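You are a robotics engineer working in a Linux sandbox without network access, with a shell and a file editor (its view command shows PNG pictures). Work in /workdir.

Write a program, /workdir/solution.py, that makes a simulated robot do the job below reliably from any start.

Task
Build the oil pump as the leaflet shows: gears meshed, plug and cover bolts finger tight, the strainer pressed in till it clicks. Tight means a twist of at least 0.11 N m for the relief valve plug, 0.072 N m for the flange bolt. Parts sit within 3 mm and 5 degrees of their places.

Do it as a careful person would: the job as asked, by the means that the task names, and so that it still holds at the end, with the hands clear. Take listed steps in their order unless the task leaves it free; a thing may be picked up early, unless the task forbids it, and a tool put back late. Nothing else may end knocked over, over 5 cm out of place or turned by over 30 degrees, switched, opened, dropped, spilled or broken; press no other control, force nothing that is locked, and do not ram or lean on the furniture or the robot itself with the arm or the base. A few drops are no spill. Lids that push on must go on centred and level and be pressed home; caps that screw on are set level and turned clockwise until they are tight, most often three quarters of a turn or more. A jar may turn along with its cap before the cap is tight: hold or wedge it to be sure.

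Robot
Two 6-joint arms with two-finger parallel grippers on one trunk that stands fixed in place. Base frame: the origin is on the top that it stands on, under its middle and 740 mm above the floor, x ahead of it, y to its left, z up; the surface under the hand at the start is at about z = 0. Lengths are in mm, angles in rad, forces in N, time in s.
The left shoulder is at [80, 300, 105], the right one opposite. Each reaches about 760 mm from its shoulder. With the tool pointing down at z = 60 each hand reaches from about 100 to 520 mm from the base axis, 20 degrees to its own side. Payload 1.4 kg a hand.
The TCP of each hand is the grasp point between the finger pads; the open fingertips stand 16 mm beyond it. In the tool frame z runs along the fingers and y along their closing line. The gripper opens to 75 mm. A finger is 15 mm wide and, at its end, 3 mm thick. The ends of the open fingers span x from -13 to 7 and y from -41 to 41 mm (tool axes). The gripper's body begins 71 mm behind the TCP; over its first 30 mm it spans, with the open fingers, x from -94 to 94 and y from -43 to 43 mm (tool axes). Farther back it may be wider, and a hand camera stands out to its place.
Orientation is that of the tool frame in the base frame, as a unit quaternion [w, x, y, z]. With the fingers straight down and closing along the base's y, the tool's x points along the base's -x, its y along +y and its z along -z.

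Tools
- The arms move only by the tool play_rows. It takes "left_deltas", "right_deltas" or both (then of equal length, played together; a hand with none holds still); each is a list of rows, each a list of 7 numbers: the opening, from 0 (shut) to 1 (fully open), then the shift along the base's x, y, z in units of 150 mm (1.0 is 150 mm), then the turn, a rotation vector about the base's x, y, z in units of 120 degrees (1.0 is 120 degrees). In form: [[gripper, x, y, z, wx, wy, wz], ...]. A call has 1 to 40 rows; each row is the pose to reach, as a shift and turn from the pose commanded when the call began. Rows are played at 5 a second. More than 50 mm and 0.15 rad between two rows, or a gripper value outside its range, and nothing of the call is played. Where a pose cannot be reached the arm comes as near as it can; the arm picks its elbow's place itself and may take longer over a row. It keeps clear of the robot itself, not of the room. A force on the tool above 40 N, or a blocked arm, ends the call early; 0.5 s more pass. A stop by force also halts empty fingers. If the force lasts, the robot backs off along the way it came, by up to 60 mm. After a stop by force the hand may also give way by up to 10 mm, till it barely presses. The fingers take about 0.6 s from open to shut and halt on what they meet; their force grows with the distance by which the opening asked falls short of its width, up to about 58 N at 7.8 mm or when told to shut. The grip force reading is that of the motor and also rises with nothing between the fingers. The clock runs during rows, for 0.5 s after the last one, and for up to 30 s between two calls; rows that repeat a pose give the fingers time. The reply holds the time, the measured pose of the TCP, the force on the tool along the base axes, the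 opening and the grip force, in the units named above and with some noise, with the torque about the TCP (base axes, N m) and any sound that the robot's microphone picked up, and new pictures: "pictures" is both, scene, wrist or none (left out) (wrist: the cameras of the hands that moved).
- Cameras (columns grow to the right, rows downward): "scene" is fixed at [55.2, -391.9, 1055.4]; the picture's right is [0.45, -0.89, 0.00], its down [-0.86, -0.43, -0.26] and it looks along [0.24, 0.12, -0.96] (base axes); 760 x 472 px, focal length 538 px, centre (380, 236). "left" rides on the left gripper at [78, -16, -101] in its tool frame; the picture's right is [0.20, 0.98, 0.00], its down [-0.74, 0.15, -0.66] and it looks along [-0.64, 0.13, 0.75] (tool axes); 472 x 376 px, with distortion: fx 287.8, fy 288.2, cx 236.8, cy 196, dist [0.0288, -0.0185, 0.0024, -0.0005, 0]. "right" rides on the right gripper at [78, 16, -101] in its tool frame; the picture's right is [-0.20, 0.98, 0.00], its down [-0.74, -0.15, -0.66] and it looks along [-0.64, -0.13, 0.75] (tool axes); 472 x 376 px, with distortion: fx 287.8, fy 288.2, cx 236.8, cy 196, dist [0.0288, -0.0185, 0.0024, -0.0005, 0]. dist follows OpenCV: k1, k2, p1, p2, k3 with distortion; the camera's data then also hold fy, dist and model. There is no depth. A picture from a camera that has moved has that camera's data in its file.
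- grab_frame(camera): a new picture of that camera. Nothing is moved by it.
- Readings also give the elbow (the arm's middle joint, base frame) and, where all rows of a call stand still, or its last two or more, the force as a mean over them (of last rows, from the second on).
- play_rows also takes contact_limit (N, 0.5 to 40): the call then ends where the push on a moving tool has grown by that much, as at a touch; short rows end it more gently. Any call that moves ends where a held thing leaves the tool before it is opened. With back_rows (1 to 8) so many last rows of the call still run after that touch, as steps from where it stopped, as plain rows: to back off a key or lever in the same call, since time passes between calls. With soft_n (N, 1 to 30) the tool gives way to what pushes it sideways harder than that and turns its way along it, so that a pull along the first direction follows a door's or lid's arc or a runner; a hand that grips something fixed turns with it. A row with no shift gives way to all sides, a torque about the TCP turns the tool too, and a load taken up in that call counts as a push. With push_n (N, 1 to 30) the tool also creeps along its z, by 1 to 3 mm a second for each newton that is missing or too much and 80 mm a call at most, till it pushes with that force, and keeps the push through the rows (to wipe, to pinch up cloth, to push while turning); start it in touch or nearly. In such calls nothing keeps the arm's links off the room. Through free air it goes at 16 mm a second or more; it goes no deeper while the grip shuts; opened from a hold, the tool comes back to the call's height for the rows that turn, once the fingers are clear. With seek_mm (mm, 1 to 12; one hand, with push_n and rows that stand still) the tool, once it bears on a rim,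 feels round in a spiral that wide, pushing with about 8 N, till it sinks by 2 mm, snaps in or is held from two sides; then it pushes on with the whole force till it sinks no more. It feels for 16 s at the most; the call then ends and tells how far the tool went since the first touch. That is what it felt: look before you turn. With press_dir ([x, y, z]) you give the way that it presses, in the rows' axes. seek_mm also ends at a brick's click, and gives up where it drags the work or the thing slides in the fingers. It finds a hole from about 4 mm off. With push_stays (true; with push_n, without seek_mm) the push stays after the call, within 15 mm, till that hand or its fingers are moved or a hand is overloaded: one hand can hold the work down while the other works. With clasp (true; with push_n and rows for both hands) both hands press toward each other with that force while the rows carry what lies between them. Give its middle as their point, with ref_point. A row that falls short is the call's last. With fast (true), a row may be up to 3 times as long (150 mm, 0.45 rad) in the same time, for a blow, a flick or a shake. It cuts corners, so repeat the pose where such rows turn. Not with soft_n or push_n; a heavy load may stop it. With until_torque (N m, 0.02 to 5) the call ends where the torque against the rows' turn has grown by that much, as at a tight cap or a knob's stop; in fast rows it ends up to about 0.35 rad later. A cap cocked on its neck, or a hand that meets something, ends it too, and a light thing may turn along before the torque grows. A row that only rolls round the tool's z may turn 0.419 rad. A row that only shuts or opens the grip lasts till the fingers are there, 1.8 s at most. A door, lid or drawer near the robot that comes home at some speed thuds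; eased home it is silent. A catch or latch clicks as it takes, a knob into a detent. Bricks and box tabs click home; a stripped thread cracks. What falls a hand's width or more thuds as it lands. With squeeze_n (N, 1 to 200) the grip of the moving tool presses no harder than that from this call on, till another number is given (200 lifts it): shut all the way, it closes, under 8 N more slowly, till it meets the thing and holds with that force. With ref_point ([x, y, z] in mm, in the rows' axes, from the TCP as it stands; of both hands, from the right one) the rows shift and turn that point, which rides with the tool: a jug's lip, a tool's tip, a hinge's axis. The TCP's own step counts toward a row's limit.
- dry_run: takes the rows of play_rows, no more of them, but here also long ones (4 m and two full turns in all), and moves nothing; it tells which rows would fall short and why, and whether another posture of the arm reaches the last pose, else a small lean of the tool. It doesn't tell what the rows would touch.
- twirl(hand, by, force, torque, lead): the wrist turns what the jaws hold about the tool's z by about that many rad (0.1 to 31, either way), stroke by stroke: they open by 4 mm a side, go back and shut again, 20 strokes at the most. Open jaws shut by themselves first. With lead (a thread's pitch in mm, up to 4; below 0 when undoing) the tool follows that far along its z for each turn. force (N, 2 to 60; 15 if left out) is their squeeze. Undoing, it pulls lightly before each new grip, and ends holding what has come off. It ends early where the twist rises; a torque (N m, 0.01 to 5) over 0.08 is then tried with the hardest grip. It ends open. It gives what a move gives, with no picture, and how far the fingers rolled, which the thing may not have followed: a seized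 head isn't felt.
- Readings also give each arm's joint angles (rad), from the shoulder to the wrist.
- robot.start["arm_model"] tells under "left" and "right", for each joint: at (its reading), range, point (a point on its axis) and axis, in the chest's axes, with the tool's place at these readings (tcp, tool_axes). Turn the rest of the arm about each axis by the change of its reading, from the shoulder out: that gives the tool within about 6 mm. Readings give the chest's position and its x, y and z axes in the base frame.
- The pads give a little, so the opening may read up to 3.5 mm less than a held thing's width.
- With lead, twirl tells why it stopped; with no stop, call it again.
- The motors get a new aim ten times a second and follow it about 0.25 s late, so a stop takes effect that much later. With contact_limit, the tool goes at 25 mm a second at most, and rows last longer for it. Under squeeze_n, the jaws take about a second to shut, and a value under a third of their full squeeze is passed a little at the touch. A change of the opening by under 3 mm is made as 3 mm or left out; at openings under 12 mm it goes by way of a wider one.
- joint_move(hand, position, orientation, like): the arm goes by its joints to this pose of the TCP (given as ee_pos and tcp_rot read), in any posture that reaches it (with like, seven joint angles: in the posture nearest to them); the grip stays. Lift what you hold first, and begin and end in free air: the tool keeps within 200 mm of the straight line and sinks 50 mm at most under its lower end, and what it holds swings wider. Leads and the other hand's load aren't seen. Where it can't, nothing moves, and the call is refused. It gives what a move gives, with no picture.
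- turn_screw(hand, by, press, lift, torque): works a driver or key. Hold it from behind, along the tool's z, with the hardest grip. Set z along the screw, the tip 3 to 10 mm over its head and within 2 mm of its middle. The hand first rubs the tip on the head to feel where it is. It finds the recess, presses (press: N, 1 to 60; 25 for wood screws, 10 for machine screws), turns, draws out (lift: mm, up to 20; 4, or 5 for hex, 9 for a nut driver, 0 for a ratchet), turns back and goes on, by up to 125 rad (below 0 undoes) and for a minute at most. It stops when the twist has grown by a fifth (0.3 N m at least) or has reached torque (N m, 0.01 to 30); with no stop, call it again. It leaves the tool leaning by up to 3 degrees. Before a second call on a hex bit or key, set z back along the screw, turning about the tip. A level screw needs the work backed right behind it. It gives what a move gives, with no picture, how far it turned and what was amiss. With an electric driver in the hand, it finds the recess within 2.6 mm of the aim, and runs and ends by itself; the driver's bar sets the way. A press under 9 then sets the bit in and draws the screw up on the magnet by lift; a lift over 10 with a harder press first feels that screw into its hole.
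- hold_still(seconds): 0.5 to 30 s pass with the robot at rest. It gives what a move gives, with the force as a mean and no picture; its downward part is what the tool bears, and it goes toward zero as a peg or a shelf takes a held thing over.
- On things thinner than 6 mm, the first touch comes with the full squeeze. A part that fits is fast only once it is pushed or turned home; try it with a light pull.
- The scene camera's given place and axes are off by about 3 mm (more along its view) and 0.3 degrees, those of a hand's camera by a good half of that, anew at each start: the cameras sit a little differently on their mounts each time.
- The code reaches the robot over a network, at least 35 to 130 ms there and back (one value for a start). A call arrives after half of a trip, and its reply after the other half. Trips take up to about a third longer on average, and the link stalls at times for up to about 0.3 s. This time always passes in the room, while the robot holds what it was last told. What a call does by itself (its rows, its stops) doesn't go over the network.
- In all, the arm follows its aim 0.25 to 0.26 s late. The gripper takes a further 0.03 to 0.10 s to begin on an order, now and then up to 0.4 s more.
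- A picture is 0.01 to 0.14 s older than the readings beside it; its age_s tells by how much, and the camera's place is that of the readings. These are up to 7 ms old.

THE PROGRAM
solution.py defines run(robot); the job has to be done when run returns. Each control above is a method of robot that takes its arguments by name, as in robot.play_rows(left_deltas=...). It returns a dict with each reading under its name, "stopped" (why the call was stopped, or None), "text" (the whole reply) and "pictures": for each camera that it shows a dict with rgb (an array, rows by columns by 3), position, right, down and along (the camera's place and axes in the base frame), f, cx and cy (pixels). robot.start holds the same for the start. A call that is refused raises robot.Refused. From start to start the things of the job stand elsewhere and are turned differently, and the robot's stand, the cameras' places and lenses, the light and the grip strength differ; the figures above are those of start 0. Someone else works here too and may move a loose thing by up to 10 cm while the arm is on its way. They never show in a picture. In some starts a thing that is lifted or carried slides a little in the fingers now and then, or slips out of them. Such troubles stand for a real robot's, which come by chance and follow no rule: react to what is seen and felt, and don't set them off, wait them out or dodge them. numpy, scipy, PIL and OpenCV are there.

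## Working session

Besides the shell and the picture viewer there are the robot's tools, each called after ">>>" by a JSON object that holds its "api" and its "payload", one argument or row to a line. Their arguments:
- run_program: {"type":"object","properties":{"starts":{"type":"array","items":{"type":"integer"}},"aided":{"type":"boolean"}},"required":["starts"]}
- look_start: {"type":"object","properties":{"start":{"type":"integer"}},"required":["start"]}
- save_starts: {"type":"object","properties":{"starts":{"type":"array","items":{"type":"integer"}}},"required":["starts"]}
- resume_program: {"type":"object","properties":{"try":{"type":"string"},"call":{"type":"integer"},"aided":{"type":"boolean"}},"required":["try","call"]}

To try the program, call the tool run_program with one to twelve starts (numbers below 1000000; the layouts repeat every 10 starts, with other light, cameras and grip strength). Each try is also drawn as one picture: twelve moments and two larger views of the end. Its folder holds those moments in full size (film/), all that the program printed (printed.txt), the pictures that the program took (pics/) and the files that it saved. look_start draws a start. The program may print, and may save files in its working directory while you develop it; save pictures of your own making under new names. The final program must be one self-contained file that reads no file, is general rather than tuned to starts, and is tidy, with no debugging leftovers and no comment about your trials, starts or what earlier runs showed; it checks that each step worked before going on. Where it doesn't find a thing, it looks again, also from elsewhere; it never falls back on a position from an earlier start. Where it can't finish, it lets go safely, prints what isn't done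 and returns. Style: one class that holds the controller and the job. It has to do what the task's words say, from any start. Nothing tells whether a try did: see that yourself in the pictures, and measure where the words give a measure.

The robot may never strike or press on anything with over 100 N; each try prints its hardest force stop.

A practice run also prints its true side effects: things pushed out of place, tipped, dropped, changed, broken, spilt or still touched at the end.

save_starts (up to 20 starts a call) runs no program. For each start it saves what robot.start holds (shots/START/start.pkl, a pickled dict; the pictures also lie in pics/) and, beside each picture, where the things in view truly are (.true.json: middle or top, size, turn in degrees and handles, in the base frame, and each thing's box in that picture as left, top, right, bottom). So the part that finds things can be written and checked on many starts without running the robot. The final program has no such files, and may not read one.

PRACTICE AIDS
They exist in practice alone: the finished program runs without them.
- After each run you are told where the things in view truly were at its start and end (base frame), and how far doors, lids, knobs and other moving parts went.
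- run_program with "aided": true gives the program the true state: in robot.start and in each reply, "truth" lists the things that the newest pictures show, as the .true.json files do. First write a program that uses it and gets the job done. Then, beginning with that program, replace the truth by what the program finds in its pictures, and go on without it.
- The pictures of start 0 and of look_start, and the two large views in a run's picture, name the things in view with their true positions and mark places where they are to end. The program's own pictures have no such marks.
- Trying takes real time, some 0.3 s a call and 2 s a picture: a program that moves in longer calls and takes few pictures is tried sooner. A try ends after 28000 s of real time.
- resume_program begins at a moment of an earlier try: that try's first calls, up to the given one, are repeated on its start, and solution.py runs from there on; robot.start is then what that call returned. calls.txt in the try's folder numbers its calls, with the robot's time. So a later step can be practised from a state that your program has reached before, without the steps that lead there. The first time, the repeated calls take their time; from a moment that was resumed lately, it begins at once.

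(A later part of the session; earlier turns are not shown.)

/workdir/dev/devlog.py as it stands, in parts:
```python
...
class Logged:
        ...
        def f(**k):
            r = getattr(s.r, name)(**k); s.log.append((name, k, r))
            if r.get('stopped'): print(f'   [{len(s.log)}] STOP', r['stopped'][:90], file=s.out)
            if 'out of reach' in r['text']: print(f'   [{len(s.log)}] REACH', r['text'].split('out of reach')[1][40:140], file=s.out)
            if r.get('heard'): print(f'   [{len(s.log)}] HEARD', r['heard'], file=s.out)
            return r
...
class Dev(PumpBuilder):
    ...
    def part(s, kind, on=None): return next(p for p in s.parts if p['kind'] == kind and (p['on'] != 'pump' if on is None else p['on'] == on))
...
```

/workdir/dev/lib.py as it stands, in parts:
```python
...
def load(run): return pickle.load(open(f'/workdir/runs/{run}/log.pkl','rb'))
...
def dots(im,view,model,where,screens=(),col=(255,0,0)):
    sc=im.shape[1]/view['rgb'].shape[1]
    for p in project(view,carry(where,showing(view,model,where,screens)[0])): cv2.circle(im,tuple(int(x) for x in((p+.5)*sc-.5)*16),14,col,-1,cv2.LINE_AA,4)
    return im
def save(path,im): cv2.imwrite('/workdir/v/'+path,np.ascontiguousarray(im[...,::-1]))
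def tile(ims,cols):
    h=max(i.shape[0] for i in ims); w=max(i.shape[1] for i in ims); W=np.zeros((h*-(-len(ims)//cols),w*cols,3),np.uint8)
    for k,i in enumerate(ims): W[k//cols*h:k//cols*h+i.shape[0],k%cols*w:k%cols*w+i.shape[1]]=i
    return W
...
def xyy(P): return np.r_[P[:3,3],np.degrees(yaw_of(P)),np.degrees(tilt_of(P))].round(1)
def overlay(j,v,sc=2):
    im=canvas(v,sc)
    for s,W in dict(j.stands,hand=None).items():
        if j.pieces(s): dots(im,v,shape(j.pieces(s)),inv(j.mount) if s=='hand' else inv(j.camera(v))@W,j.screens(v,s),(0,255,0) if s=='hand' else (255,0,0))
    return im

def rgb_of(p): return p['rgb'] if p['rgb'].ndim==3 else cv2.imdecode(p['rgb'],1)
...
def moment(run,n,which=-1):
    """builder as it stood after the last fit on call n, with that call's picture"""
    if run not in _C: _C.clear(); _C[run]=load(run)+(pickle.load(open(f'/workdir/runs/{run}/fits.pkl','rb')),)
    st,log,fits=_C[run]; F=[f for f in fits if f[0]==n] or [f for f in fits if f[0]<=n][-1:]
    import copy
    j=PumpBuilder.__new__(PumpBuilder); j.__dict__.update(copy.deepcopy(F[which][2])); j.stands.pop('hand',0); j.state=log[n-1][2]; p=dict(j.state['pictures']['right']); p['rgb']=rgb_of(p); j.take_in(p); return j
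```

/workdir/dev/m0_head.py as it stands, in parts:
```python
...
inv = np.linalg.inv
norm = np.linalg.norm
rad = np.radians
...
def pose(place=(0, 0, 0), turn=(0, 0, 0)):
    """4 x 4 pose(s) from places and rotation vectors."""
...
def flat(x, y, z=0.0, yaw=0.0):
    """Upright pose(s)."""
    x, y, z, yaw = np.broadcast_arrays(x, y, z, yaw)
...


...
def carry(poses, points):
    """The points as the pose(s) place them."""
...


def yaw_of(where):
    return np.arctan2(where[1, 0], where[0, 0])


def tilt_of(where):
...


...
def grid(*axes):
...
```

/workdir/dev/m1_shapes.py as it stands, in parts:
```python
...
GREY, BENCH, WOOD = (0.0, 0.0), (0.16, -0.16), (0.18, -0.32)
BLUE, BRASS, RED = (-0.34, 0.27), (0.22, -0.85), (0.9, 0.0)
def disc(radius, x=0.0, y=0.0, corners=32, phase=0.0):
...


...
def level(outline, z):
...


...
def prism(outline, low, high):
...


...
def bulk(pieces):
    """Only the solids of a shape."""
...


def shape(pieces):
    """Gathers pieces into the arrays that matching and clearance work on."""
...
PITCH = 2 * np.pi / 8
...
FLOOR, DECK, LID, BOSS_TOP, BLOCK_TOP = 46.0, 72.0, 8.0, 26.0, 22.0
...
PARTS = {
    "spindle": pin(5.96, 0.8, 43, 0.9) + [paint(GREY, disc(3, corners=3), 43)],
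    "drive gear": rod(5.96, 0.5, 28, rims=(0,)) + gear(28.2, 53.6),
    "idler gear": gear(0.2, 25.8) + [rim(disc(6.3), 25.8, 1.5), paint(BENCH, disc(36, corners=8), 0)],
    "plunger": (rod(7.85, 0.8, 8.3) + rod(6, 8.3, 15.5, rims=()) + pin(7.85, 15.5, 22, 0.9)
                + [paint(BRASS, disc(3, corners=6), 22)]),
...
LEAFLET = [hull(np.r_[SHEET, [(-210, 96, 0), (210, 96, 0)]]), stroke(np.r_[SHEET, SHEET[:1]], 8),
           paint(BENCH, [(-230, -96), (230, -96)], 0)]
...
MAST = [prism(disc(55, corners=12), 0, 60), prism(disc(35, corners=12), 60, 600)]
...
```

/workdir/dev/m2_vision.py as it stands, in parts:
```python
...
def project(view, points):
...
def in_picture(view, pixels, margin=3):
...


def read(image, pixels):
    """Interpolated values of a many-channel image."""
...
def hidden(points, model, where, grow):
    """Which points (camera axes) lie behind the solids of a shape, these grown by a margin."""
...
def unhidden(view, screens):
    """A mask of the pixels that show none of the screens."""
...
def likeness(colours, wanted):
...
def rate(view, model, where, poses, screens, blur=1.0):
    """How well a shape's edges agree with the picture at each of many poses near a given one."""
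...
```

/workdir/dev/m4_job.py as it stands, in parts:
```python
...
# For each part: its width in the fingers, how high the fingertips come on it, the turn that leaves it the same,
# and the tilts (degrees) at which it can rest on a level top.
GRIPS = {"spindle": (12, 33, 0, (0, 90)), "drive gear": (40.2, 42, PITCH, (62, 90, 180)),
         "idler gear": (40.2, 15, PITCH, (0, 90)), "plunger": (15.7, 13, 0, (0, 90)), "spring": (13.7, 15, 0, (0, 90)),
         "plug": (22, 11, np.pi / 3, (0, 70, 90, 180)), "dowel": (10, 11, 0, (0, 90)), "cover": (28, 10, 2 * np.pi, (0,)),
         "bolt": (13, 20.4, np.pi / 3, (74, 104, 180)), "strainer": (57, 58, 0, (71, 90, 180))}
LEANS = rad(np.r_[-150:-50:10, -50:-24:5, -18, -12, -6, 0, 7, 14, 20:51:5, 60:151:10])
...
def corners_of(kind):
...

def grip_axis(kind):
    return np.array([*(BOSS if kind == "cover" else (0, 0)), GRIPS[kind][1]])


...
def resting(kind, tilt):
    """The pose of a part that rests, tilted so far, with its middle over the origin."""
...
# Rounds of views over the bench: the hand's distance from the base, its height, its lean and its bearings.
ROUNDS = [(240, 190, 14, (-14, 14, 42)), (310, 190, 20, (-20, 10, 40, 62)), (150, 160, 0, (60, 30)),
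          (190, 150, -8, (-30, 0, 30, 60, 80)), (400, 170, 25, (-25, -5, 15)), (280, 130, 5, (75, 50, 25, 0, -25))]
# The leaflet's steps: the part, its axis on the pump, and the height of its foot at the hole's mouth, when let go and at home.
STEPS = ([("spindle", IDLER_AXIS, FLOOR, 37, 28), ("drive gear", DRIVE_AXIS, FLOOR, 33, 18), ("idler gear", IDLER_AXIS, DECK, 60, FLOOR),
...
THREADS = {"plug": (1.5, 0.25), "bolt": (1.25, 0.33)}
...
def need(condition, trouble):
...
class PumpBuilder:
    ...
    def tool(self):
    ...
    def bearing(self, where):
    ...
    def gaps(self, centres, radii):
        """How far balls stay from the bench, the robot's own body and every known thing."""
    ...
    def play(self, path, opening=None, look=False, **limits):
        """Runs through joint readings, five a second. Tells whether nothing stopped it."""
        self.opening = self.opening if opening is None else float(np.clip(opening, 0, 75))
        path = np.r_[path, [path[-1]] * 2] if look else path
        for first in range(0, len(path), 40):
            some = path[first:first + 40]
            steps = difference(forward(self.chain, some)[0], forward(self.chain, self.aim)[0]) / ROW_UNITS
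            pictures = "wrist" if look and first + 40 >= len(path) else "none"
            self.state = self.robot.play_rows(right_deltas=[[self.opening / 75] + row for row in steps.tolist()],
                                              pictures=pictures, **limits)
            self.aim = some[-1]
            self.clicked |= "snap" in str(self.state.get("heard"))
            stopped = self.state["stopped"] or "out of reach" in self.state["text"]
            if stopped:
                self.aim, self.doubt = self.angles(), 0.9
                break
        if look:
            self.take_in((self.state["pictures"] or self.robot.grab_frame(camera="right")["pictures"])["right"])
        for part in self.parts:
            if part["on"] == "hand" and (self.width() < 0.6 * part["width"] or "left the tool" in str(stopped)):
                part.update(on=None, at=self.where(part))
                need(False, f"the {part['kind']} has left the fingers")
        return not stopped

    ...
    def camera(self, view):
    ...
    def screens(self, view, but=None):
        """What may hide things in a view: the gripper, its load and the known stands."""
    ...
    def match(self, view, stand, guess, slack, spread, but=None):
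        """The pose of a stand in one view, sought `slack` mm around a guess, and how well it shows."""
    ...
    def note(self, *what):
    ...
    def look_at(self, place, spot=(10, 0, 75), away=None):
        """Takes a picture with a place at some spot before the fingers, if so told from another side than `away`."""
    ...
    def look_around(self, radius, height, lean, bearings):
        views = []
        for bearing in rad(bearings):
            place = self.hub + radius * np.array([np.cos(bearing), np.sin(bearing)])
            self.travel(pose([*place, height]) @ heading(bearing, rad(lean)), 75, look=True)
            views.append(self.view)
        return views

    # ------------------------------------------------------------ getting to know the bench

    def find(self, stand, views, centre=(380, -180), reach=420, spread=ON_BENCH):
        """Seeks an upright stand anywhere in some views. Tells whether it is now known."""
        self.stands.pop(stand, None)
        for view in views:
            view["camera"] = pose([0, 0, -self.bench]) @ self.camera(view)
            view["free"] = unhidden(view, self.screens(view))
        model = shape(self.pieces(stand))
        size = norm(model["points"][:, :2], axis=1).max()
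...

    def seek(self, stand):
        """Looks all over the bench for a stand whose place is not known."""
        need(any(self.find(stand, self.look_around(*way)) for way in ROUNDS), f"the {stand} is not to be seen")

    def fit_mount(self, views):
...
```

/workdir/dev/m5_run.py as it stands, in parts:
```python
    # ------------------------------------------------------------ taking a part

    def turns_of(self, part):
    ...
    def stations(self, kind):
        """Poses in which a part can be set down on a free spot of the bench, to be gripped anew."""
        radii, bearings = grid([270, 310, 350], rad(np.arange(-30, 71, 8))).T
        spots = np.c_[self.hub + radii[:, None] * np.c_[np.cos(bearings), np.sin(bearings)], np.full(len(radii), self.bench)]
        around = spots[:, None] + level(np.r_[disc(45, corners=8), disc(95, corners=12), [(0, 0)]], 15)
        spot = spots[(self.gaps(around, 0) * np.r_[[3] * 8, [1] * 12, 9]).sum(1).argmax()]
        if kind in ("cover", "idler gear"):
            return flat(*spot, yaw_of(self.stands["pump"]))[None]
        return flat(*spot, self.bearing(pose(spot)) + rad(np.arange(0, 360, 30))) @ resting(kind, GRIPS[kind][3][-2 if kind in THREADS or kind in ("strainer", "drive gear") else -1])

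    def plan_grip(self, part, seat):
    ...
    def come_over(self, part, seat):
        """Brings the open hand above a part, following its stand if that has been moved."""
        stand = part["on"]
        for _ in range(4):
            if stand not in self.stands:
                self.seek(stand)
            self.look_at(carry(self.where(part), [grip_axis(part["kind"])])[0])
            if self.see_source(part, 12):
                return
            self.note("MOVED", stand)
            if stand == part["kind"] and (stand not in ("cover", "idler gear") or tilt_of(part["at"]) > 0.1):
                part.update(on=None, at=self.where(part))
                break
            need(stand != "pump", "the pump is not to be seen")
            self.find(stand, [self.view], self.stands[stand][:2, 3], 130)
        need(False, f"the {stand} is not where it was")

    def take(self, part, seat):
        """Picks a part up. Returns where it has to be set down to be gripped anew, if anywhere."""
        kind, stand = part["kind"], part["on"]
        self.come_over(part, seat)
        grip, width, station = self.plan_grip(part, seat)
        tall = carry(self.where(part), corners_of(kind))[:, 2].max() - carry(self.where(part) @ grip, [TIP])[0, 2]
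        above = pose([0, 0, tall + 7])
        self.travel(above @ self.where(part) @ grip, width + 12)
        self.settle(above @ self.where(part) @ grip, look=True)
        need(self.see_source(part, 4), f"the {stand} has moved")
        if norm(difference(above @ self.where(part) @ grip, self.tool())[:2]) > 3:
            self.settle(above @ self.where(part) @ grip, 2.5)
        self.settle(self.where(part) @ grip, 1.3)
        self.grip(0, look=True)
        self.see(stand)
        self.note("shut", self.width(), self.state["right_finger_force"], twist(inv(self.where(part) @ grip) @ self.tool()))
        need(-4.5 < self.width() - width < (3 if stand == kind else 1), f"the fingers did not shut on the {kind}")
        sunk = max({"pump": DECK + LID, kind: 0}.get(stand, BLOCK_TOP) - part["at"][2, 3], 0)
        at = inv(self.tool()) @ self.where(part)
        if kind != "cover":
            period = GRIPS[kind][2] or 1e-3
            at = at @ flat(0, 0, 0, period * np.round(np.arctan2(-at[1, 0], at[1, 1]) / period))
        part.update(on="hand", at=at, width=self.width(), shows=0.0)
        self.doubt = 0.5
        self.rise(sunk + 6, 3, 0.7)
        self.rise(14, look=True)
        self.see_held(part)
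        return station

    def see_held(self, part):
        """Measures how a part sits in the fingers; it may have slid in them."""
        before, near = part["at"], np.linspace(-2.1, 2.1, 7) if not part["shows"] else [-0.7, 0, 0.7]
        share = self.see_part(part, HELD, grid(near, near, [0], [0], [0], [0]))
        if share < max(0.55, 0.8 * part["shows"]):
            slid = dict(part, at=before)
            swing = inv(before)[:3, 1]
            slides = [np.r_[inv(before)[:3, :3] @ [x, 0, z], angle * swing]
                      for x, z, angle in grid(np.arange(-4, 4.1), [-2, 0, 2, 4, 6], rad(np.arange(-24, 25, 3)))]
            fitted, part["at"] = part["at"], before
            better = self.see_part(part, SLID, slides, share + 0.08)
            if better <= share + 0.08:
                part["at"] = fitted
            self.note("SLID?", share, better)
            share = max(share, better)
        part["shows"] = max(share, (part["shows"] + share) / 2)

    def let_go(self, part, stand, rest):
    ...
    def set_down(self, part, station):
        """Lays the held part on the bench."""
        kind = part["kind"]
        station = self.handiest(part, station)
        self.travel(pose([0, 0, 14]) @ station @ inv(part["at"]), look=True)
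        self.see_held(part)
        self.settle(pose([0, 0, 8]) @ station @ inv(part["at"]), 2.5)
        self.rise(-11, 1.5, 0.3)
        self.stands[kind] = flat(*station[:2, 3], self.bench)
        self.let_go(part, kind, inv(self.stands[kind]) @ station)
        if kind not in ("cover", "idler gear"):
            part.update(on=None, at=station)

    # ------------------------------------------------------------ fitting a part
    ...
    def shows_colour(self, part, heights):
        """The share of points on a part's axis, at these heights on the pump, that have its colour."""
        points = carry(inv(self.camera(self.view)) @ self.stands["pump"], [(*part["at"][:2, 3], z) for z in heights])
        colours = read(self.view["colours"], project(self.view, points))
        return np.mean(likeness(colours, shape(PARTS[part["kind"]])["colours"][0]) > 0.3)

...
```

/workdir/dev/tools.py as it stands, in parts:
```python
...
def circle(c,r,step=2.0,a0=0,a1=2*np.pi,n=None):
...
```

```bash
cd /workdir/dev; cat devlog.py x15.py t9.py lib.py ov.py; ls /workdir /workdir/runs | head -80
```

```text
import pickle, time, sys, traceback, copy
np.set_printoptions(suppress=True, linewidth=200, precision=1)
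class Logged:
    def __init__(s, robot): s.r = robot; s.log = []; s.start = robot.start; s.Refused = robot.Refused; s.out = open('notes.txt', 'w'); s.fits = []; s.base = 0
    def __getattr__(s, name):
        def f(**k):
            r = getattr(s.r, name)(**k); s.log.append((name, k, r))
            if r.get('stopped'): print(f'   [{len(s.log)}] STOP', r['stopped'][:90], file=s.out)
            if 'out of reach' in r['text']: print(f'   [{len(s.log)}] REACH', r['text'].split('out of reach')[1][40:140], file=s.out)
            if r.get('heard'): print(f'   [{len(s.log)}] HEARD', r['heard'], file=s.out)
            return r
        return f
    def save(s):
        s.out.close()
        for _, _, r in s.log:
            for p in (r.get('pictures') or {}).values(): p['rgb'] = cv2.imencode('.png', p['rgb'])[1]
        pickle.dump((s.start, s.log), open('log.pkl', 'wb')); pickle.dump(s.fits, open('fits.pkl', 'wb'))
def fmt(x):
    if isinstance(x, np.ndarray) and x.shape == (6,): return str(x * [1,1,1,57.3,57.3,57.3] + 0)
    return f'{x:.2f}' if isinstance(x, float) else str(x)
TN = {'drive gear': 'drive', 'bolt': 'flange'}
class Dev(PumpBuilder):
    def note(s, *w):
        if isinstance(w[-1], tuple): w = w[:-1]
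        if w[0] in ('see', 'part', 'MOVED'): s.robot.fits.append((len(s.robot.log), w[:3], s.snapshot()))
        if w[0] in ('sunk', 'seated', 'proud', 'shut', 'stroke', 'hover'): w = w + (s.true(),)
        print(f'[{len(s.robot.log)}|{s.state["time_s"]:.0f}]', *map(fmt, w), file=s.robot.out, flush=True)
        if w[0] in ('TROUBLE', 'MOVED'): print(f'[{len(s.robot.log)}]', *map(fmt, w))
    def true(s):
        at = s.tool()[:3, 3]; T = [t for r in [x[2] for x in s.robot.log if x[2].get('pictures')][-1:] for t in r.get('truth', []) if TN.get(s.kind, s.kind) in t['name']]
        t = min(T, key=lambda t: norm(t['centre'] - at), default=None)
        return t and f"T{[int(x) for x in t['centre'][:2]]} z{[int(x) for x in t['foot_top_z']]} y{t['yaw']:.0f} t{t['tilt']}"
    def snapshot(s): return copy.deepcopy({k: v for k, v in s.__dict__.items() if k not in ('robot', 'state', 'view')})
    def keep(s, name):
        pickle.dump(s.snapshot(), open(name + '.state', 'wb')); print('KEPT', name, 'after call', len(s.robot.log), file=s.robot.out)
    @classmethod
    def back(c, L, path):
        s = c.__new__(c); s.__dict__.update(pickle.load(open('/workdir/runs/' + path + '.state', 'rb'))); s.robot = L; s.state = L.start; s.view = None; return s
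    def part(s, kind, on=None): return next(p for p in s.parts if p['kind'] == kind and (p['on'] != 'pump' if on is None else p['on'] == on))
    def fit(s, *step):
        s.kind = step[0]; k = sum(p['on'] == 'pump' for p in s.parts); s.keep(f's{k}'); s.note('=====', step[0]); return PumpBuilder.fit(s, *step)
def guarded(L, f):
    try: f(); print('END', L.log[-1][2].get('time_s'))
    except Exception as e: traceback.print_exc(file=L.out); print('FAILED', len(L.log), repr(e))
    finally: L.save()
class Quick(Dev):
    def tighten(s, part, home): return Dev.tighten(s, part, home, 1)
    def fit(s, *step):
        part = s.part(step[0])
        try: Dev.fit(s, *step)
        except RuntimeError as e:
            s.note('TROUBLE', 'GAVE UP', e, s.true())
            s.keep('lost%d' % len(s.robot.log))
            at = s.tool()[:3, 3]; b = s.bearing(s.tool())
            if part['on'] == 'hand' and s.holds(part): s.play(s.aim[None], opening=(GRIPS[step[0]][0] + 8) / 75); s.rise(30)
            if part['on'] != 'pump': part.update(on='pump', at=flat(*step[1], step[4]))
            for roll, lean in ((0, 15), (50, 10), (-50, 10)):
                s.travel(pose([*at[:2], 140]) @ heading(b + rad(roll), rad(lean)), opening=1.0, look=True); s.robot.fits.append((len(s.robot.log), ('lost',), s.snapshot()))
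            print('   ', [(t['name'], t['centre'], t['tilt']) for t in s.state['truth'] if TN.get(s.kind, s.kind) in t['name']])
def run(robot):
    L=Logged(robot); guarded(L, Quick(L).build)
from lib import *
import time
np.set_printoptions(precision=0)
PumpBuilder.note=lambda s,*w: print(*[round(float(x),1) if isinstance(x,float) else x for x in w],end='; ')
for s in (1,4,9):
    j=moment(f'021_start{s}',17); j.opening=75; j.body=shape(MAST + [prism(disc(66, *j.hub * [1, side], 16), 0, 165) for side in (1, -1)])
    def play(path,opening=None,**k):
        T=j.tool_at(path); print(f'rows {len(path)} zmax {T[:,2,3].max():.0f} room {j.room(path,40)[2:-2].min():.0f}',end='; '); j.aim=path[-1]; return True
    j.play=play
    for kind,axis,mouth,loose,home in STEPS:
        p=next(p for p in j.parts if p['kind']==kind and p['on']!='pump'); seat=j.seat_for(kind,axis,loose); t=time.time()
        j.look_at(carry(j.where(p),[grip_axis(kind)])[0])
        g,w,st=j.plan_grip(p,seat); j.travel(pose([0,0,20])@j.where(p)@g,w+12); p.update(on='hand',at=inv(g)); j.opening=0; j.state['right_gripper_width']=w; j.aim=j.lifted(j.aim,10)
        S=j.handiest(p,j.stands['pump']@seat); j.travel(pose([0,0,mouth-loose+14+max(DECK-mouth,0)])@S@g); p.update(on='pump',at=flat(*axis,home)); j.aim=j.lifted(j.aim,10); print('%.1fs'%(time.time()-t))
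import pickle,os
_d=os.path.dirname(os.path.abspath(__file__))
import glob
exec(compile(''.join(open(f).read() for f in sorted(glob.glob(_d+'/m[0-9]_*.py'))),'/workdir/solution.py','exec'))
np.set_printoptions(suppress=True,linewidth=200,precision=2)
MOUNT = frame([78, 16.4, -101.5], [[-0.2028, 0.9792, 0], [-0.7389, -0.153, -0.6562], [-0.6425, -0.133, 0.7546]])
def load(run): return pickle.load(open(f'/workdir/runs/{run}/log.pkl','rb'))
def campose(p): return frame(p['position'],[p['right'],p['down'],p['along']])
def canvas(view,sc=3,gam=.7): return cv2.resize((255*(np.clip(view['rgb'],0,255)/255)**gam).astype(np.uint8),None,fx=sc,fy=sc,interpolation=cv2.INTER_CUBIC)
def dots(im,view,model,where,screens=(),col=(255,0,0)):
    sc=im.shape[1]/view['rgb'].shape[1]
    for p in project(view,carry(where,showing(view,model,where,screens)[0])): cv2.circle(im,tuple(int(x) for x in((p+.5)*sc-.5)*16),14,col,-1,cv2.LINE_AA,4)
    return im
def save(path,im): cv2.imwrite('/workdir/v/'+path,np.ascontiguousarray(im[...,::-1]))
def tile(ims,cols):
    h=max(i.shape[0] for i in ims); w=max(i.shape[1] for i in ims); W=np.zeros((h*-(-len(ims)//cols),w*cols,3),np.uint8)
    for k,i in enumerate(ims): W[k//cols*h:k//cols*h+i.shape[0],k%cols*w:k%cols*w+i.shape[1]]=i
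    return W
def angles_of(ch,r):
    return inverse(ch,campose(r['pictures']['right'])@inv(MOUNT),np.array(r['right_joint angles'])[JOINTS])[0]
OFF0=rad([0,-.5,1.1,-.6,-1.55,-4.6]); M0=MOUNT.copy(); M0[:3,3]=[81.8,17.5,-102.5]
def views_of(run,off=OFF0,M=M0):
    st,log=load(run); ch=chain_of(st,'right'); V={}
    for n,tag,k,r,c in log:
        if r.get('pictures') and 'right' in r['pictures'] and 'right_ee_pos' in r:
            v=develop(r['pictures']['right']); v['q']=angles_of(ch,r); v['camera']=pose([0,0,2])@forward(ch,v['q']+off)[0]@M
            v['screens']=[(shape(bulk(gripper(r['right_gripper_width']))),inv(M))]; V[tag]=v
    return st,V
class R: pass
def replay(run):
    st,log=load(run); r=R(); r.start=st; j=PumpBuilder(r); V=[]; T={}
    for n,k,rep in log:
        j.state=rep
        if rep.get('pictures'): j.take_in(rep['pictures']['right']); V.append(j.view)
        for t in rep.get('truth',[]): T[t['name'].replace('wide ','').replace('pump ','')]=t
    return j,V,T
def xyy(P): return np.r_[P[:3,3],np.degrees(yaw_of(P)),np.degrees(tilt_of(P))].round(1)
def overlay(j,v,sc=2):
    im=canvas(v,sc)
    for s,W in dict(j.stands,hand=None).items():
        if j.pieces(s): dots(im,v,shape(j.pieces(s)),inv(j.mount) if s=='hand' else inv(j.camera(v))@W,j.screens(v,s),(0,255,0) if s=='hand' else (255,0,0))
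    return im

def rgb_of(p): return p['rgb'] if p['rgb'].ndim==3 else cv2.imdecode(p['rgb'],1)
_C={}
def moment(run,n,which=-1):
    """builder as it stood after the last fit on call n, with that call's picture"""
    if run not in _C: _C.clear(); _C[run]=load(run)+(pickle.load(open(f'/workdir/runs/{run}/fits.pkl','rb')),)
    st,log,fits=_C[run]; F=[f for f in fits if f[0]==n] or [f for f in fits if f[0]<=n][-1:]
    import copy
    j=PumpBuilder.__new__(PumpBuilder); j.__dict__.update(copy.deepcopy(F[which][2])); j.stands.pop('hand',0); j.state=log[n-1][2]; p=dict(j.state['pictures']['right']); p['rgb']=rgb_of(p); j.take_in(p); return j
# usage: ov.py out cols scale [crop] run:call ...
from lib import *
import sys
out,cols,sc=sys.argv[1],int(sys.argv[2]),float(sys.argv[3]); A=sys.argv[4:]; crop=A[0]=='crop'; ims=[]
for a in A[crop:]:
    r,n=a.split(':'); r=r.replace('_','_start')
    for k in n.split(','):
        j=moment(r,int(k)); im=overlay(j,j.view,sc)
        im=np.ascontiguousarray(im[int(70*sc):int(240*sc),int(165*sc):int(305*sc)] if crop else im[:int(320*sc)])
        cv2.putText(im,f'{r[:3]}_{r[9:]}:{k}',(3,12),0,.45,(255,255,0)); ims.append(im)
save(out,tile(ims,cols))
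/workdir:
__pycache__
dev
pics
runs
shots
solution.py
start0
v

/workdir/runs:
002_start5
003_start0
004_start0
004_start20
005_start0
006_start0
007_start0
007_start1
007_start2
007_start3
007_start4
007_start5
007_start6
007_start7
007_start8
007_start9
008_start0
009_start0
010_start0
011_start0
012_start0
013_start0
014_start0
015_start0
016_start0
017_start0
018_start1
018_start2
019_start1
019_start3
020_start3
021_start1
021_start2
021_start20
021_start3
021_start4
021_start5
021_start6
021_start7
021_start8
021_start9
022_start3
```

```bash
cd /workdir/dev; sed -i 's/\[2:-2\]\.min()/[1:-1].min(initial=99)/' t9.py; time python3 t9.py 2>&1 | cut -c1-260; nproc
```

```text
rows 2 zmax 112 room 99; grip spindle 0.0 8 0.3 0.0 False; rows 3 zmax 98 room 14; rows 13 zmax 135 room 16; 0.8s
rows 10 zmax 137 room 48; grip drive gear 0.0 3 0.7 0.1 False; rows 3 zmax 105 room 19; rows 13 zmax 145 room 18; 0.5s
rows 9 zmax 144 room 40; grip idler gear 0.0 1 0.4 0.4 False; rows 11 zmax 80 room 15; rows 16 zmax 119 room 17; 0.5s
rows 9 zmax 120 room 34; grip plunger 0.0 7 0.6 0.1 False; rows 3 zmax 83 room 22; rows 14 zmax 115 room 15; 0.8s
rows 13 zmax 133 room 13; grip spring 0.0 5 1.8 1.3 False; rows 13 zmax 117 room 13; rows 17 zmax 121 room 16; 0.8s
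rows 7 zmax 118 room 29; grip plug 7.0 1 3.2 1.5 False; rows 8 zmax 93 room 17; rows 11 zmax 113 room 18; 0.5s
rows 15 zmax 116 room 24; grip dowel 0.0 10 0.2 0.2 False; rows 3 zmax 81 room 22; rows 16 zmax 112 room 15; 0.9s
rows 11 zmax 123 room 12; grip dowel 0.0 9 0.9 0.1 False; rows 6 zmax 119 room 2; rows 19 zmax 119 room 2; 0.8s
rows 7 zmax 112 room 18; grip cover 14.0 4 4.7 0.9 False; rows 5 zmax 71 room 12; rows 14 zmax 123 room 16; 0.7s
rows 11 zmax 123 room 16; grip bolt 7.0 0 3.0 1.0 False; rows 7 zmax 97 room 17; rows 15 zmax 135 room 14; 0.5s
rows 11 zmax 132 room 28; grip bolt 7.0 0 3.7 1.3 False; rows 7 zmax 96 room 11; rows 21 zmax 143 room 15; 0.5s
rows 15 zmax 133 room 19; grip bolt 20.0 1 6.6 1.6 False; rows 9 zmax 97 room 14; rows 19 zmax 134 room 14; 0.5s
rows 13 zmax 133 room 14; grip bolt 25.0 1 9.7 2.8 False; rows 12 zmax 104 room 6; rows 33 zmax 136 room 7; 0.5s
rows 15 zmax 140 room 29; grip strainer 25.0 2 7.6 1.3 False; rows 6 zmax 126 room 13; rows 20 zmax 181 room 15; 0.7s
rows 3 zmax 114 room 41; grip spindle 0.0 7 0.3 0.1 False; rows 4 zmax 104 room 12; rows 12 zmax 138 room 17; 0.7s
rows 11 zmax 140 room 48; grip drive gear 0.0 3 1.2 0.5 False; rows 4 zmax 111 room 17; rows 13 zmax 148 room 16; 0.5s
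rows 13 zmax 147 room 13; grip idler gear 40.0 0 14.8 4.9 False; rows 18 zmax 101 room 11; rows 32 zmax 162 room 13; 0.5s
rows 10 zmax 120 room 19; grip plunger 0.0 6 1.5 0.1 False; rows 4 zmax 89 room 20; rows 13 zmax 119 room 14; 0.7s
rows 13 zmax 136 room 15; grip spring 0.0 5 2.1 0.7 False; rows 11 zmax 121 room 2; rows 17 zmax 122 room 2; 0.7s
rows 7 zmax 120 room 27; grip plug 7.0 0 2.4 0.5 False; rows 6 zmax 92 room 20; rows 11 zmax 115 room 18; 0.5s
rows 14 zmax 120 room 24; grip dowel 0.0 9 0.2 0.1 False; rows 3 zmax 85 room 22; rows 16 zmax 109 room 15; 0.8s
rows 11 zmax 127 room 15; grip dowel 0.0 7 1.8 0.4 False; rows 8 zmax 121 room 9; rows 18 zmax 124 room 9; 0.8s
rows 9 zmax 118 room 22; grip cover 20.0 4 5.9 0.8 False; rows 7 zmax 72 room 11; rows 15 zmax 128 room 16; 0.7s
rows 11 zmax 133 room 17; grip bolt 7.0 0 2.0 0.2 False; rows 5 zmax 97 room 19; rows 16 zmax 136 room 16; 0.5s
rows 11 zmax 135 room 27; grip bolt 0.0 0 2.3 1.8 False; rows 5 zmax 96 room 13; rows 20 zmax 150 room 14; 0.5s
rows 15 zmax 135 room 15; grip bolt 0.0 5 2.5 2.4 False; rows 18 zmax 122 room 8; rows 25 zmax 135 room 11; 0.6s
rows 12 zmax 134 room 15; grip bolt 7.0 5 5.2 2.9 False; rows 18 zmax 117 room 16; rows 29 zmax 144 room 16; 0.6s
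rows 13 zmax 136 room 26; grip strainer 14.0 1 3.9 0.2 False; rows 4 zmax 125 room 17; rows 18 zmax 189 room 18; 0.7s
rows 2 zmax 113 room 99; grip spindle 0.0 9 0.4 0.1 False; rows 3 zmax 102 room 16; rows 13 zmax 138 room 15; 0.8s
rows 10 zmax 140 room 48; grip drive gear 0.0 3 0.8 0.2 False; rows 4 zmax 113 room 16; rows 14 zmax 149 room 14; 0.5s
rows 11 zmax 148 room 45; grip idler gear 0.0 1 0.6 0.5 False; rows 5 zmax 82 room 19; rows 18 zmax 122 room 16; 0.5s
rows 9 zmax 123 room 33; grip plunger 0.0 8 0.1 0.0 False; rows 3 zmax 87 room 22; rows 15 zmax 119 room 15; 0.8s
rows 13 zmax 133 room 17; grip spring 0.0 7 1.0 0.9 False; rows 11 zmax 122 room 11; rows 20 zmax 120 room 10; 0.8s
rows 8 zmax 121 room 26; grip plug 20.0 1 5.9 1.0 False; rows 7 zmax 90 room 18; rows 13 zmax 119 room 15; 0.5s
rows 16 zmax 120 room 20; grip dowel 0.0 10 0.1 0.1 False; rows 3 zmax 86 room 22; rows 17 zmax 118 room 17; 0.8s
rows 11 zmax 122 room 30; grip dowel 0.0 10 0.4 0.1 False; rows 3 zmax 86 room 22; rows 18 zmax 120 room 15; 0.8s
rows 7 zmax 116 room 17; grip cover 14.0 3 5.0 0.6 False; rows 5 zmax 73 room 14; rows 14 zmax 124 room 17; 0.8s
rows 11 zmax 126 room 16; grip bolt 7.0 1 4.0 2.0 False; rows 8 zmax 96 room 17; rows 16 zmax 138 room 17; 0.5s
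rows 12 zmax 136 room 29; grip bolt 20.0 0 6.8 1.2 False; rows 8 zmax 96 room 16; rows 22 zmax 151 room 15; 0.5s
rows 16 zmax 138 room 26; grip bolt 25.0 0 7.9 1.7 False; rows 11 zmax 109 room 2; rows 20 zmax 140 room 2; 0.5s
rows 15 zmax 142 room 16; grip bolt 35.0 1 11.2 1.9 False; rows 9 zmax 93 room 9; rows 31 zmax 145 room 9; 0.5s
rows 16 zmax 144 room 29; grip strainer 35.0 2 9.3 0.5 False; rows 6 zmax 120 room 15; rows 22 zmax 189 room 16; 0.7s
2
real	0m27.535s
user	0m54.083s
sys	0m0.361s
```

```bash
cd /workdir/dev; cat > t10.py <<'E'
from lib import *
ims=[]
for r in ('021_start5','021_start8','021_start9'):
    st,log=load(r); fits=pickle.load(open(f'/workdir/runs/{r}/fits.pkl','rb'))
    L=[f[0] for f in fits if f[1][0]=='lost'][:3]; print(r,L)
    for n in L: ims.append(rgb_of(log[n-1][2]['pictures']['right']))
save('a.png',tile(ims,3))
E
python3 t10.py
```

```text
021_start5 [69, 70, 71]
021_start8 [158, 159, 160]
021_start9 [39, 40, 41]
```

View /workdir/v/a.png

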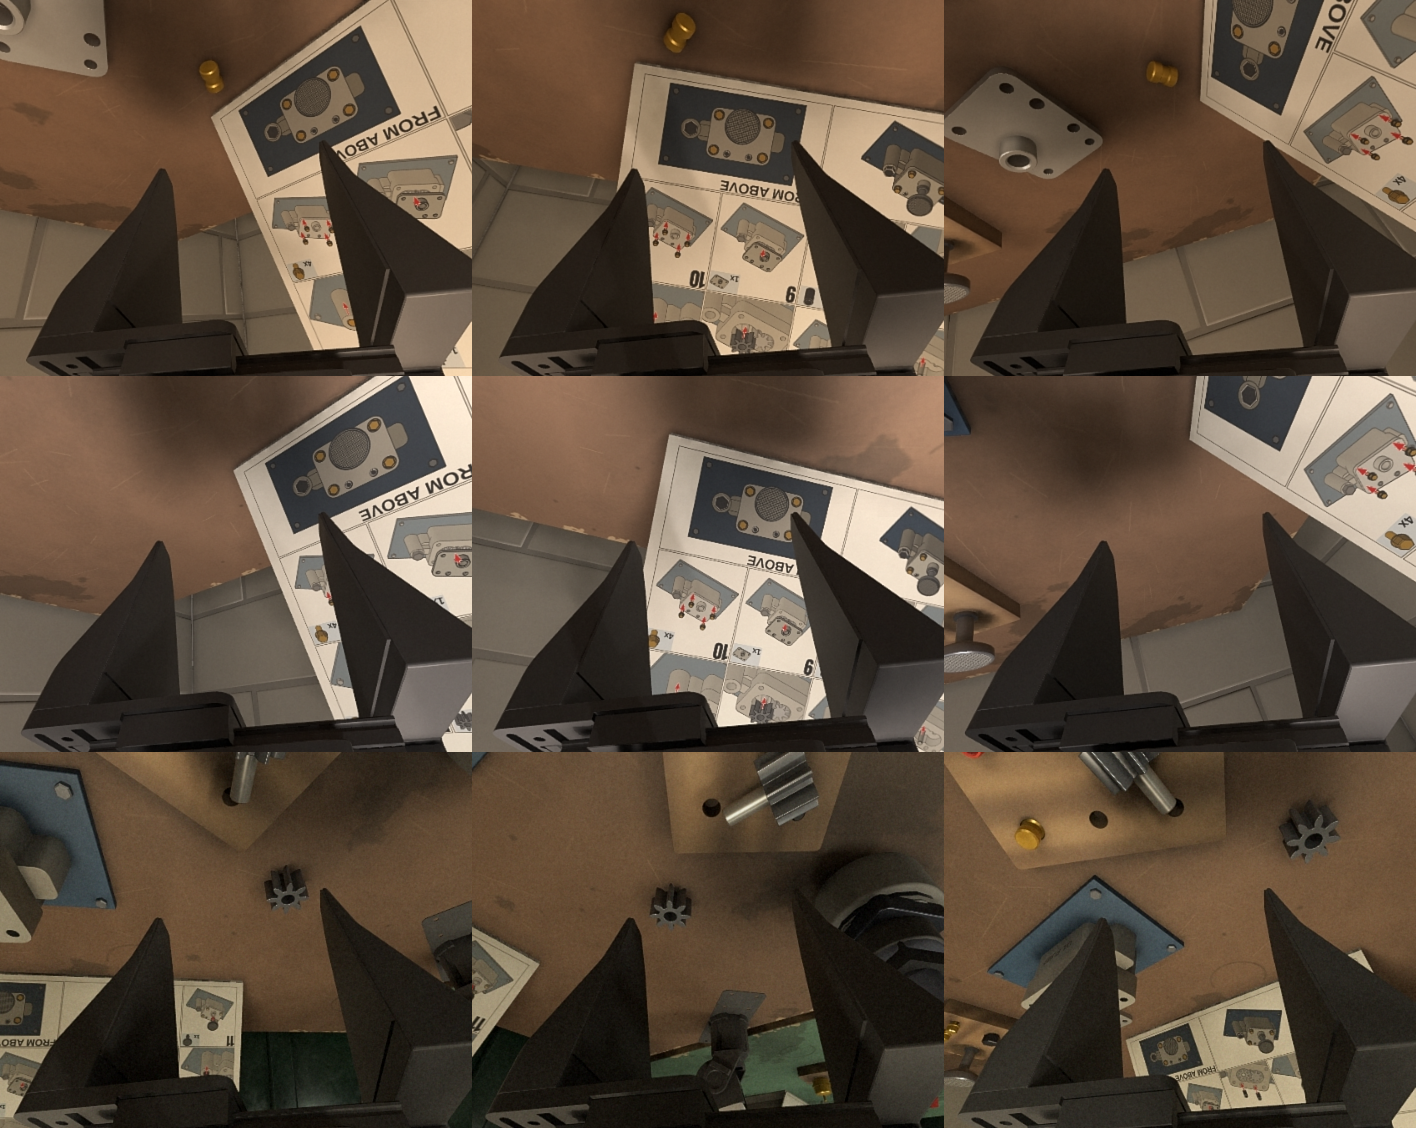

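```bash
cd /workdir/dev; python3 - <<'E'
import re
s=open('m4_job.py').read()
s=s.replace('''# and the tilts (degrees) at which it can rest on a level top.
GRIPS = {"spindle": (12, 33, 0, (0, 90)), "drive gear": (40.2, 42, PITCH, (62, 90, 180)),
         "idler gear": (40.2, 15, PITCH, (0, 90)), "plunger": (15.7, 13, 0, (0, 90)), "spring": (13.7, 15, 0, (0, 90)),
         "plug": (22, 11, np.pi / 3, (0, 70, 90, 180)), "dowel": (10, 11, 0, (0, 90)), "cover": (28, 10, 2 * np.pi, (0,)),
         "bolt": (13, 20.4, np.pi / 3, (74, 104, 180)), "strainer": (57, 58, 0, (71, 90, 180))}''',
'''# and the tilts (degrees) at which it can rest on a level top; it is set down at the first of them.
GRIPS = {"spindle": (12, 33, 0, (90, 0)), "drive gear": (40.2, 42, PITCH, (90, 62, 180)),
         "idler gear": (40.2, 15, PITCH, (0, 90)), "plunger": (15.7, 13, 0, (90, 0)), "spring": (13.7, 15, 0, (90, 0)),
         "plug": (22, 11, np.pi / 3, (90, 70, 0, 180)), "dowel": (10, 11, 0, (90, 0)), "cover": (28, 10, 2 * np.pi, (0,)),
         "bolt": (13, 20.4, np.pi / 3, (74, 104, 180)), "strainer": (57, 58, 0, (71, 180))}''')
s=s.replace('''def grip_axis(kind):''','''def colour_of(kind):
    return next(piece["colour"] for piece in PARTS[kind] if "colour" in piece)


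def grip_axis(kind):''')
s=s.replace('''ROUNDS = [(240, 190, 14, (-14, 14, 42)), (310, 190, 20, (-20, 10, 40, 62)), (150, 160, 0, (60, 30)),
          (190, 150, -8, (-30, 0, 30, 60, 80)), (400, 170, 25, (-25, -5, 15)), (280, 130, 5, (75, 50, 25, 0, -25))]
''','''ROUNDS = [(240, 190, 14, (-14, 14, 42)), (310, 190, 20, (-20, 10, 40, 62)), (150, 160, 0, (60, 30))]
# The part of the bench that is searched, and the heights of the tops on which a fallen part can lie.
AREA, TOPS = ((40, 770), (-620, 240)), (0, 8, BLOCK_TOP, FLOOR, DECK, DECK + LID)
''')
s=s.replace('''    # ------------------------------------------------------------ getting to know the bench
''','''    def glances(self, centre, count=18):
        """Yields views of the bench, each of the spots least seen so far that lie nearest to a place."""
        spots = grid(*[np.arange(*span, 20) for span in AREA], [self.bench + 8])
        apart = norm(spots[:, None, :2] - spots[:, :2], axis=-1)
        wanted = ((40 + norm(spots[:, :2] - centre[:2], axis=1)) ** -3 * (norm(spots[:, :2] - self.hub, axis=1) < 720)
                  * (self.gaps(spots + [0, 0, 75], 0) > 0))
        away = None
        for _ in range(count):
            target = ((apart < 70) @ wanted).argmax()
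            away = self.look_at(spots[target], (-25, 0, 140), away)
            yield self.view
            points = carry(inv(self.camera(self.view)), spots)
            seen = in_picture(self.view, project(self.view, points), 15) & (points[:, 2] > 0) & (norm(points, axis=1) < 380)
            for model, where in self.screens(self.view):
                seen &= ~hidden(points, model, where, 3)
            wanted *= np.where(seen, 0.03, np.where(apart[target] < 70, 0.4, 1))

    # ------------------------------------------------------------ getting to know the bench
''')
s=s.replace('''    def seek(self, stand):
        """Looks all over the bench for a stand whose place is not known."""
        need(any(self.find(stand, self.look_around(*way)) for way in ROUNDS), f"the {stand} is not to be seen")
''','''    def seek(self, stand, centre=(380, -180)):
        """Looks all over the bench for a stand whose place is not known."""
        need(any(self.find(stand, [view]) for view in self.glances(centre)), f"the {stand} is not to be seen")
''')
open('m4_job.py','w').write(s)

s=open('m5_run.py').read()
s=s.replace('''        if kind in ("cover", "idler gear"):
            return flat(*spot, yaw_of(self.stands["pump"]))[None]
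        return flat(*spot, self.bearing(pose(spot)) + rad(np.arange(0, 360, 30))) @ resting(kind, GRIPS[kind][3][-2 if kind in THREADS or kind in ("strainer", "drive gear") else -1])
''','''        return flat(*spot, self.bearing(pose(spot)) + rad(np.arange(0, 360, 30))) @ resting(kind, GRIPS[kind][3][0])
''')
s=s.replace('''            if stand == part["kind"] and (stand not in ("cover", "idler gear") or tilt_of(part["at"]) > 0.1):
                part.update(on=None, at=self.where(part))
                break
            need(stand != "pump", "the pump is not to be seen")
            self.find(stand, [self.view], self.stands[stand][:2, 3], 130)
        need(False, f"the {stand} is not where it was")
''','''            if stand == part["kind"]:
                self.lose(part)
            need(stand != "pump", "the pump is not to be seen")
            before = self.stands[stand][:2, 3]
            if not self.find(stand, [self.view], before, 130):
                self.seek(stand, before)
        need(False, f"the {stand} does not show well enough")
''')
s=s.replace('''            period = GRIPS[kind][2] or 1e-3
''','''            period = PITCH if "gear" in kind else 1e-3
''')
s=s.replace('''            slid = dict(part, at=before)
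''','')
s=s.replace('''        self.let_go(part, kind, inv(self.stands[kind]) @ station)
        if kind not in ("cover", "idler gear"):
            part.update(on=None, at=station)
''','''        self.let_go(part, kind, inv(self.stands[kind]) @ station)
        part.update(on=None, at=station)
''')
s=s.replace('''        return np.mean(likeness(colours, shape(PARTS[part["kind"]])["colours"][0]) > 0.3)''','''        return np.mean(likeness(colours, colour_of(part["kind"])) > 0.3)''')
s=s.replace('''    # ------------------------------------------------------------ taking a part
''','''    # ------------------------------------------------------------ finding a lost part

    def lose(self, part):
        """Notes that a part is not where it was thought to be."""
        part.update(on=None, at=self.where(part))
        need(False, f"the {part['kind']} is lost")

    def colour_map(self, kind):
        """How much each pixel of the newest view has a part's colour, what is known left out."""
        view, back = self.view, inv(self.camera(self.view))
        known = [(shape(bulk(PARTS[part["kind"]])), back @ self.where(part)) for part in self.parts if part["on"] in self.stands]
        known += [(shape(LEAFLET), back @ self.stands["leaflet"])] if "leaflet" in self.stands else []
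        likes = [likeness(view["colours"], colour) for colour in (colour_of(kind), BENCH, WOOD, BLUE)]
        free = unhidden(view, known + self.screens(view)[:1])
        return np.dstack([free * likes[0] / (sum(likes) + 0.02), free * sum(likes[1:]) / (sum(likes) + 0.02)])

    def likely_spots(self, kind, colours, centre, reach):
        """Points on level tops within reach of a place, over which the newest view shows a part's colour; best first."""
        def colours_at(points):
            return read(colours, project(self.view, carry(back, points)))

        back, half = inv(self.camera(self.view)), min(GRIPS[kind][0] / 2, 12)
        spots = grid(*[np.arange(*span, 4) for span in AREA], np.array(TOPS) + self.bench)
        spots = spots[norm(spots[:, :2] - centre[:2], axis=1) < reach]
        points = carry(back, spots + [0, 0, half])
        spots = spots[in_picture(self.view, project(self.view, points)) & (points[:, 2] > 0) & (norm(points, axis=1) < 450)]
        spots = spots[colours_at(spots + [0, 0, half])[:, 0] > 0.4]
        spots = spots[(self.gaps(spots + [0, 0, 6], 0) > 4) & (self.gaps(spots - [0, 0, 1.5], 0) < 0)]
        for model, where in self.screens(self.view):
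            spots = spots[~hidden(carry(back, spots + [0, 0, half]), model, where, 0)]
        size = np.ptp(corners_of(kind), axis=0).max() / 2
        scores = (colours_at(spots[:, None] + level(disc(0.6 * half, corners=8), half))[..., 0].mean(1)
                  + colours_at(spots[:, None] + level(disc(size + 7, corners=16), half))[..., 1].mean(1)
                  - norm(spots[:, :2] - centre[:2], axis=1) / 1000)
        chosen = []
        while len(chosen) < 14 and scores.max(initial=0) > 0.3:
            chosen.append(spots[scores.argmax()])
            scores[norm(spots - chosen[-1], axis=1) < size + 4] = 0
        return chosen

    def spy(self, part, centre, reach, doubted):
        """Seeks a part in the newest view, in every way in which it can rest. Returns the best (score, stand, rest)."""
        def coloured(poses):
            return read(colours, project(view, carry(poses, inside)))[..., 0].mean(-1)

        kind, view, back = part["kind"], self.view, inv(self.camera(self.view))
        colours, size, period = self.colour_map(kind), np.ptp(corners_of(kind), axis=0).max() / 2, GRIPS[kind][2]
        inside = np.concatenate([0.7 * p["corners"][::4] + 0.3 * p["corners"].mean(0) for p in bulk(PARTS[kind])])
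        steps, guesses = np.linspace(-1, 1, 9) * (0.7 * size + 2), []
        spots = [spot for spot in self.likely_spots(kind, colours, centre, reach) if all(norm(spot - at) > size + 4 for at in doubted)]
        for tilt in GRIPS[kind][3]:
            rest = resting(kind, tilt)
            model = shape(PARTS[kind])
            for spot, yaw in itertools.product(spots, np.arange(0, 2 * np.pi if tilt % 180 else period or 0.1, 0.21)):
                stands = flat(*(spot + grid(steps, steps, [0])).T, yaw)
                poses = back @ stands @ rest
                blur = round(max(0.6 * (steps[1] - steps[0]) * view["focal"][0] / norm(poses[40, :3, 3]), 1))
                scores = rate(view, model, poses[40], poses, [], blur) * np.sqrt(blur) + 0.5 * coloured(poses)
                guesses.append((scores.max(), stands[scores.argmax()], rest))
        found, fell = [(0.0, None, None)], part["at"]
        for _, stand, rest in sorted(guesses, key=lambda guess: -guess[0])[:12]:
            part.update(on=kind, at=rest)
            stand, share = self.match(view, kind, stand, steps[1] - steps[0] + 1, [5, 5, 1, 0.03, 0.03, 0.3])
            found.append((share + 0.5 * coloured(back @ stand @ rest), stand, rest))
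        part.update(on=None, at=fell)
        return max(found, key=lambda one: one[0])

    def hunt(self, part):
        """Looks for a lost part, ever farther from where it was last known to be."""
        kind, fell, doubted = part["kind"], part["at"][:3, 3], []
        self.stands.pop(kind, None)
        for count, _ in enumerate(self.glances(fell)):
            score, stand, rest = self.spy(part, fell, np.inf, doubted)
            self.note("spied", count, score, stand is not None and np.r_[stand[:3, 3], np.degrees([yaw_of(stand), tilt_of(rest)])])
            if score > 1.05 - 0.02 * count:
                glance, place = self.view, stand[:3, 3]
                self.look_at(place + [0, 0, 10])
                score, stand, rest = self.spy(part, place, 30, [])
                self.note("closer", score, stand is not None and np.r_[stand[:3, 3], np.degrees([yaw_of(stand), tilt_of(rest)])])
                if score > 1.05 - 0.02 * count:
                    self.stands[kind] = stand
                    return part.update(on=kind, at=rest)
                doubted.append(place)
                self.view = glance
        need(False, f"the {kind} is not to be found")

    # ------------------------------------------------------------ taking a part
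''')
open('m5_run.py','w').write(s)
s=open('m4_job.py').read()
s=s.replace('''                part.update(on=None, at=self.where(part))
                need(False, f"the {part['kind']} has left the fingers")
''','''                self.lose(part)
''')
open('m4_job.py','w').write(s)
E
cat > t11.py <<'E'
from lib import *
import time
np.set_printoptions(precision=0)
for r,kind,L in (('021_start5','plunger',[69,70,71]),('021_start8','bolt',[158,159,160]),('021_start9','drive gear',[39,40,41])):
    for n in L:
        j=moment(r,n); j.body=shape(MAST + [prism(disc(66, *j.hub * [1, side], 16), 0, 165) for side in (1, -1)])
        p=[p for p in j.parts if p['kind']==kind and p['on']=='pump'][-1]; p.update(on=None,at=j.tool()); t=time.time()
        sp=j.likely_spots(kind,j.colour_map(kind),p['at'][:3,3],np.inf)
        sc,st,rest=j.spy(p,p['at'][:3,3],np.inf,[])
        print(r,n,len(sp),'%.2f'%sc,st is not None and (xyy(st),round(np.degrees(tilt_of(rest)))),'%.1fs'%(time.time()-t),[(t['centre'],t['tilt'],t['yaw']) for t in j.state['truth'] if kind[:4] in t['name']][:1])
E
python3 t11.py
```

```text
021_start5 69 3 1.26 (array([ 625., -187.,   -4., -164.,    0.]), 90) 1.4s [([617.0, -179.0, 8.0], 90, -73.0)]
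021_start5 70 3 1.26 (array([ 624., -184.,   -2.,   17.,    0.]), 90) 1.5s [([617.0, -179.0, 8.0], 90, -73.0)]
021_start5 71 3 1.19 (array([ 626., -190.,   -3., -164.,    1.]), 90) 1.5s [([617.0, -179.0, 8.0], 90, -73.0)]
021_start8 158 0 0.00 False 0.3s [([474.0, -127.0, 9.0], 104, -163.0)]
021_start8 159 0 0.00 False 0.3s [([474.0, -127.0, 9.0], 104, -163.0)]
021_start8 160 0 0.00 False 0.3s [([474.0, -127.0, 9.0], 104, -163.0)]
021_start9 39 14 1.24 (array([ 226., -160.,   -5.,   45.,    2.]), 62) 5.8s [([148.0, -84.0, 41.0], 90, -47.0)]
021_start9 40 14 1.16 (array([ 154., -103.,   18.,  132.,    2.]), 62) 5.6s [([148.0, -84.0, 41.0], 90, -47.0)]
021_start9 41 14 0.86 (array([227., -91.,  -5., -45.,   7.]), 62) 6.1s [([148.0, -84.0, 41.0], 90, -47.0)]
```

```bash
cd /workdir/dev; cat > t11.py <<'E'
from lib import *
import time
np.set_printoptions(precision=0); ims=[]
for r,kind,L in (('021_start9','drive gear',[39,40,41]),):
    for n in L:
        j=moment(r,n); j.body=shape(MAST + [prism(disc(66, *j.hub * [1, side], 16), 0, 165) for side in (1, -1)])
        p=[p for p in j.parts if p['kind']==kind and p['on']=='pump'][-1]; p.update(on=None,at=j.tool()); t=time.time()
        C=j.colour_map(kind); sp=j.likely_spots(kind,C,p['at'][:3,3],np.inf)
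        sc,st,rest=j.spy(p,p['at'][:3,3],np.inf,[])
        im=overlay(j,j.view,1); dots(im,j.view,shape(PARTS[kind]),inv(j.camera(j.view))@st@rest,(),(0,255,255))
        for q in project(j.view,carry(inv(j.camera(j.view)),np.array(sp)+[0,0,12])): cv2.circle(im,tuple(int(x) for x in q),3,(255,255,0),1)
        ims+=[im,(np.dstack([C[...,0],C[...,1],0*C[...,0]])*255).astype(np.uint8)]
save('a.png',tile(ims[::2]+ims[1::2],3))
E
python3 t11.py
```

```text
(no output)
```

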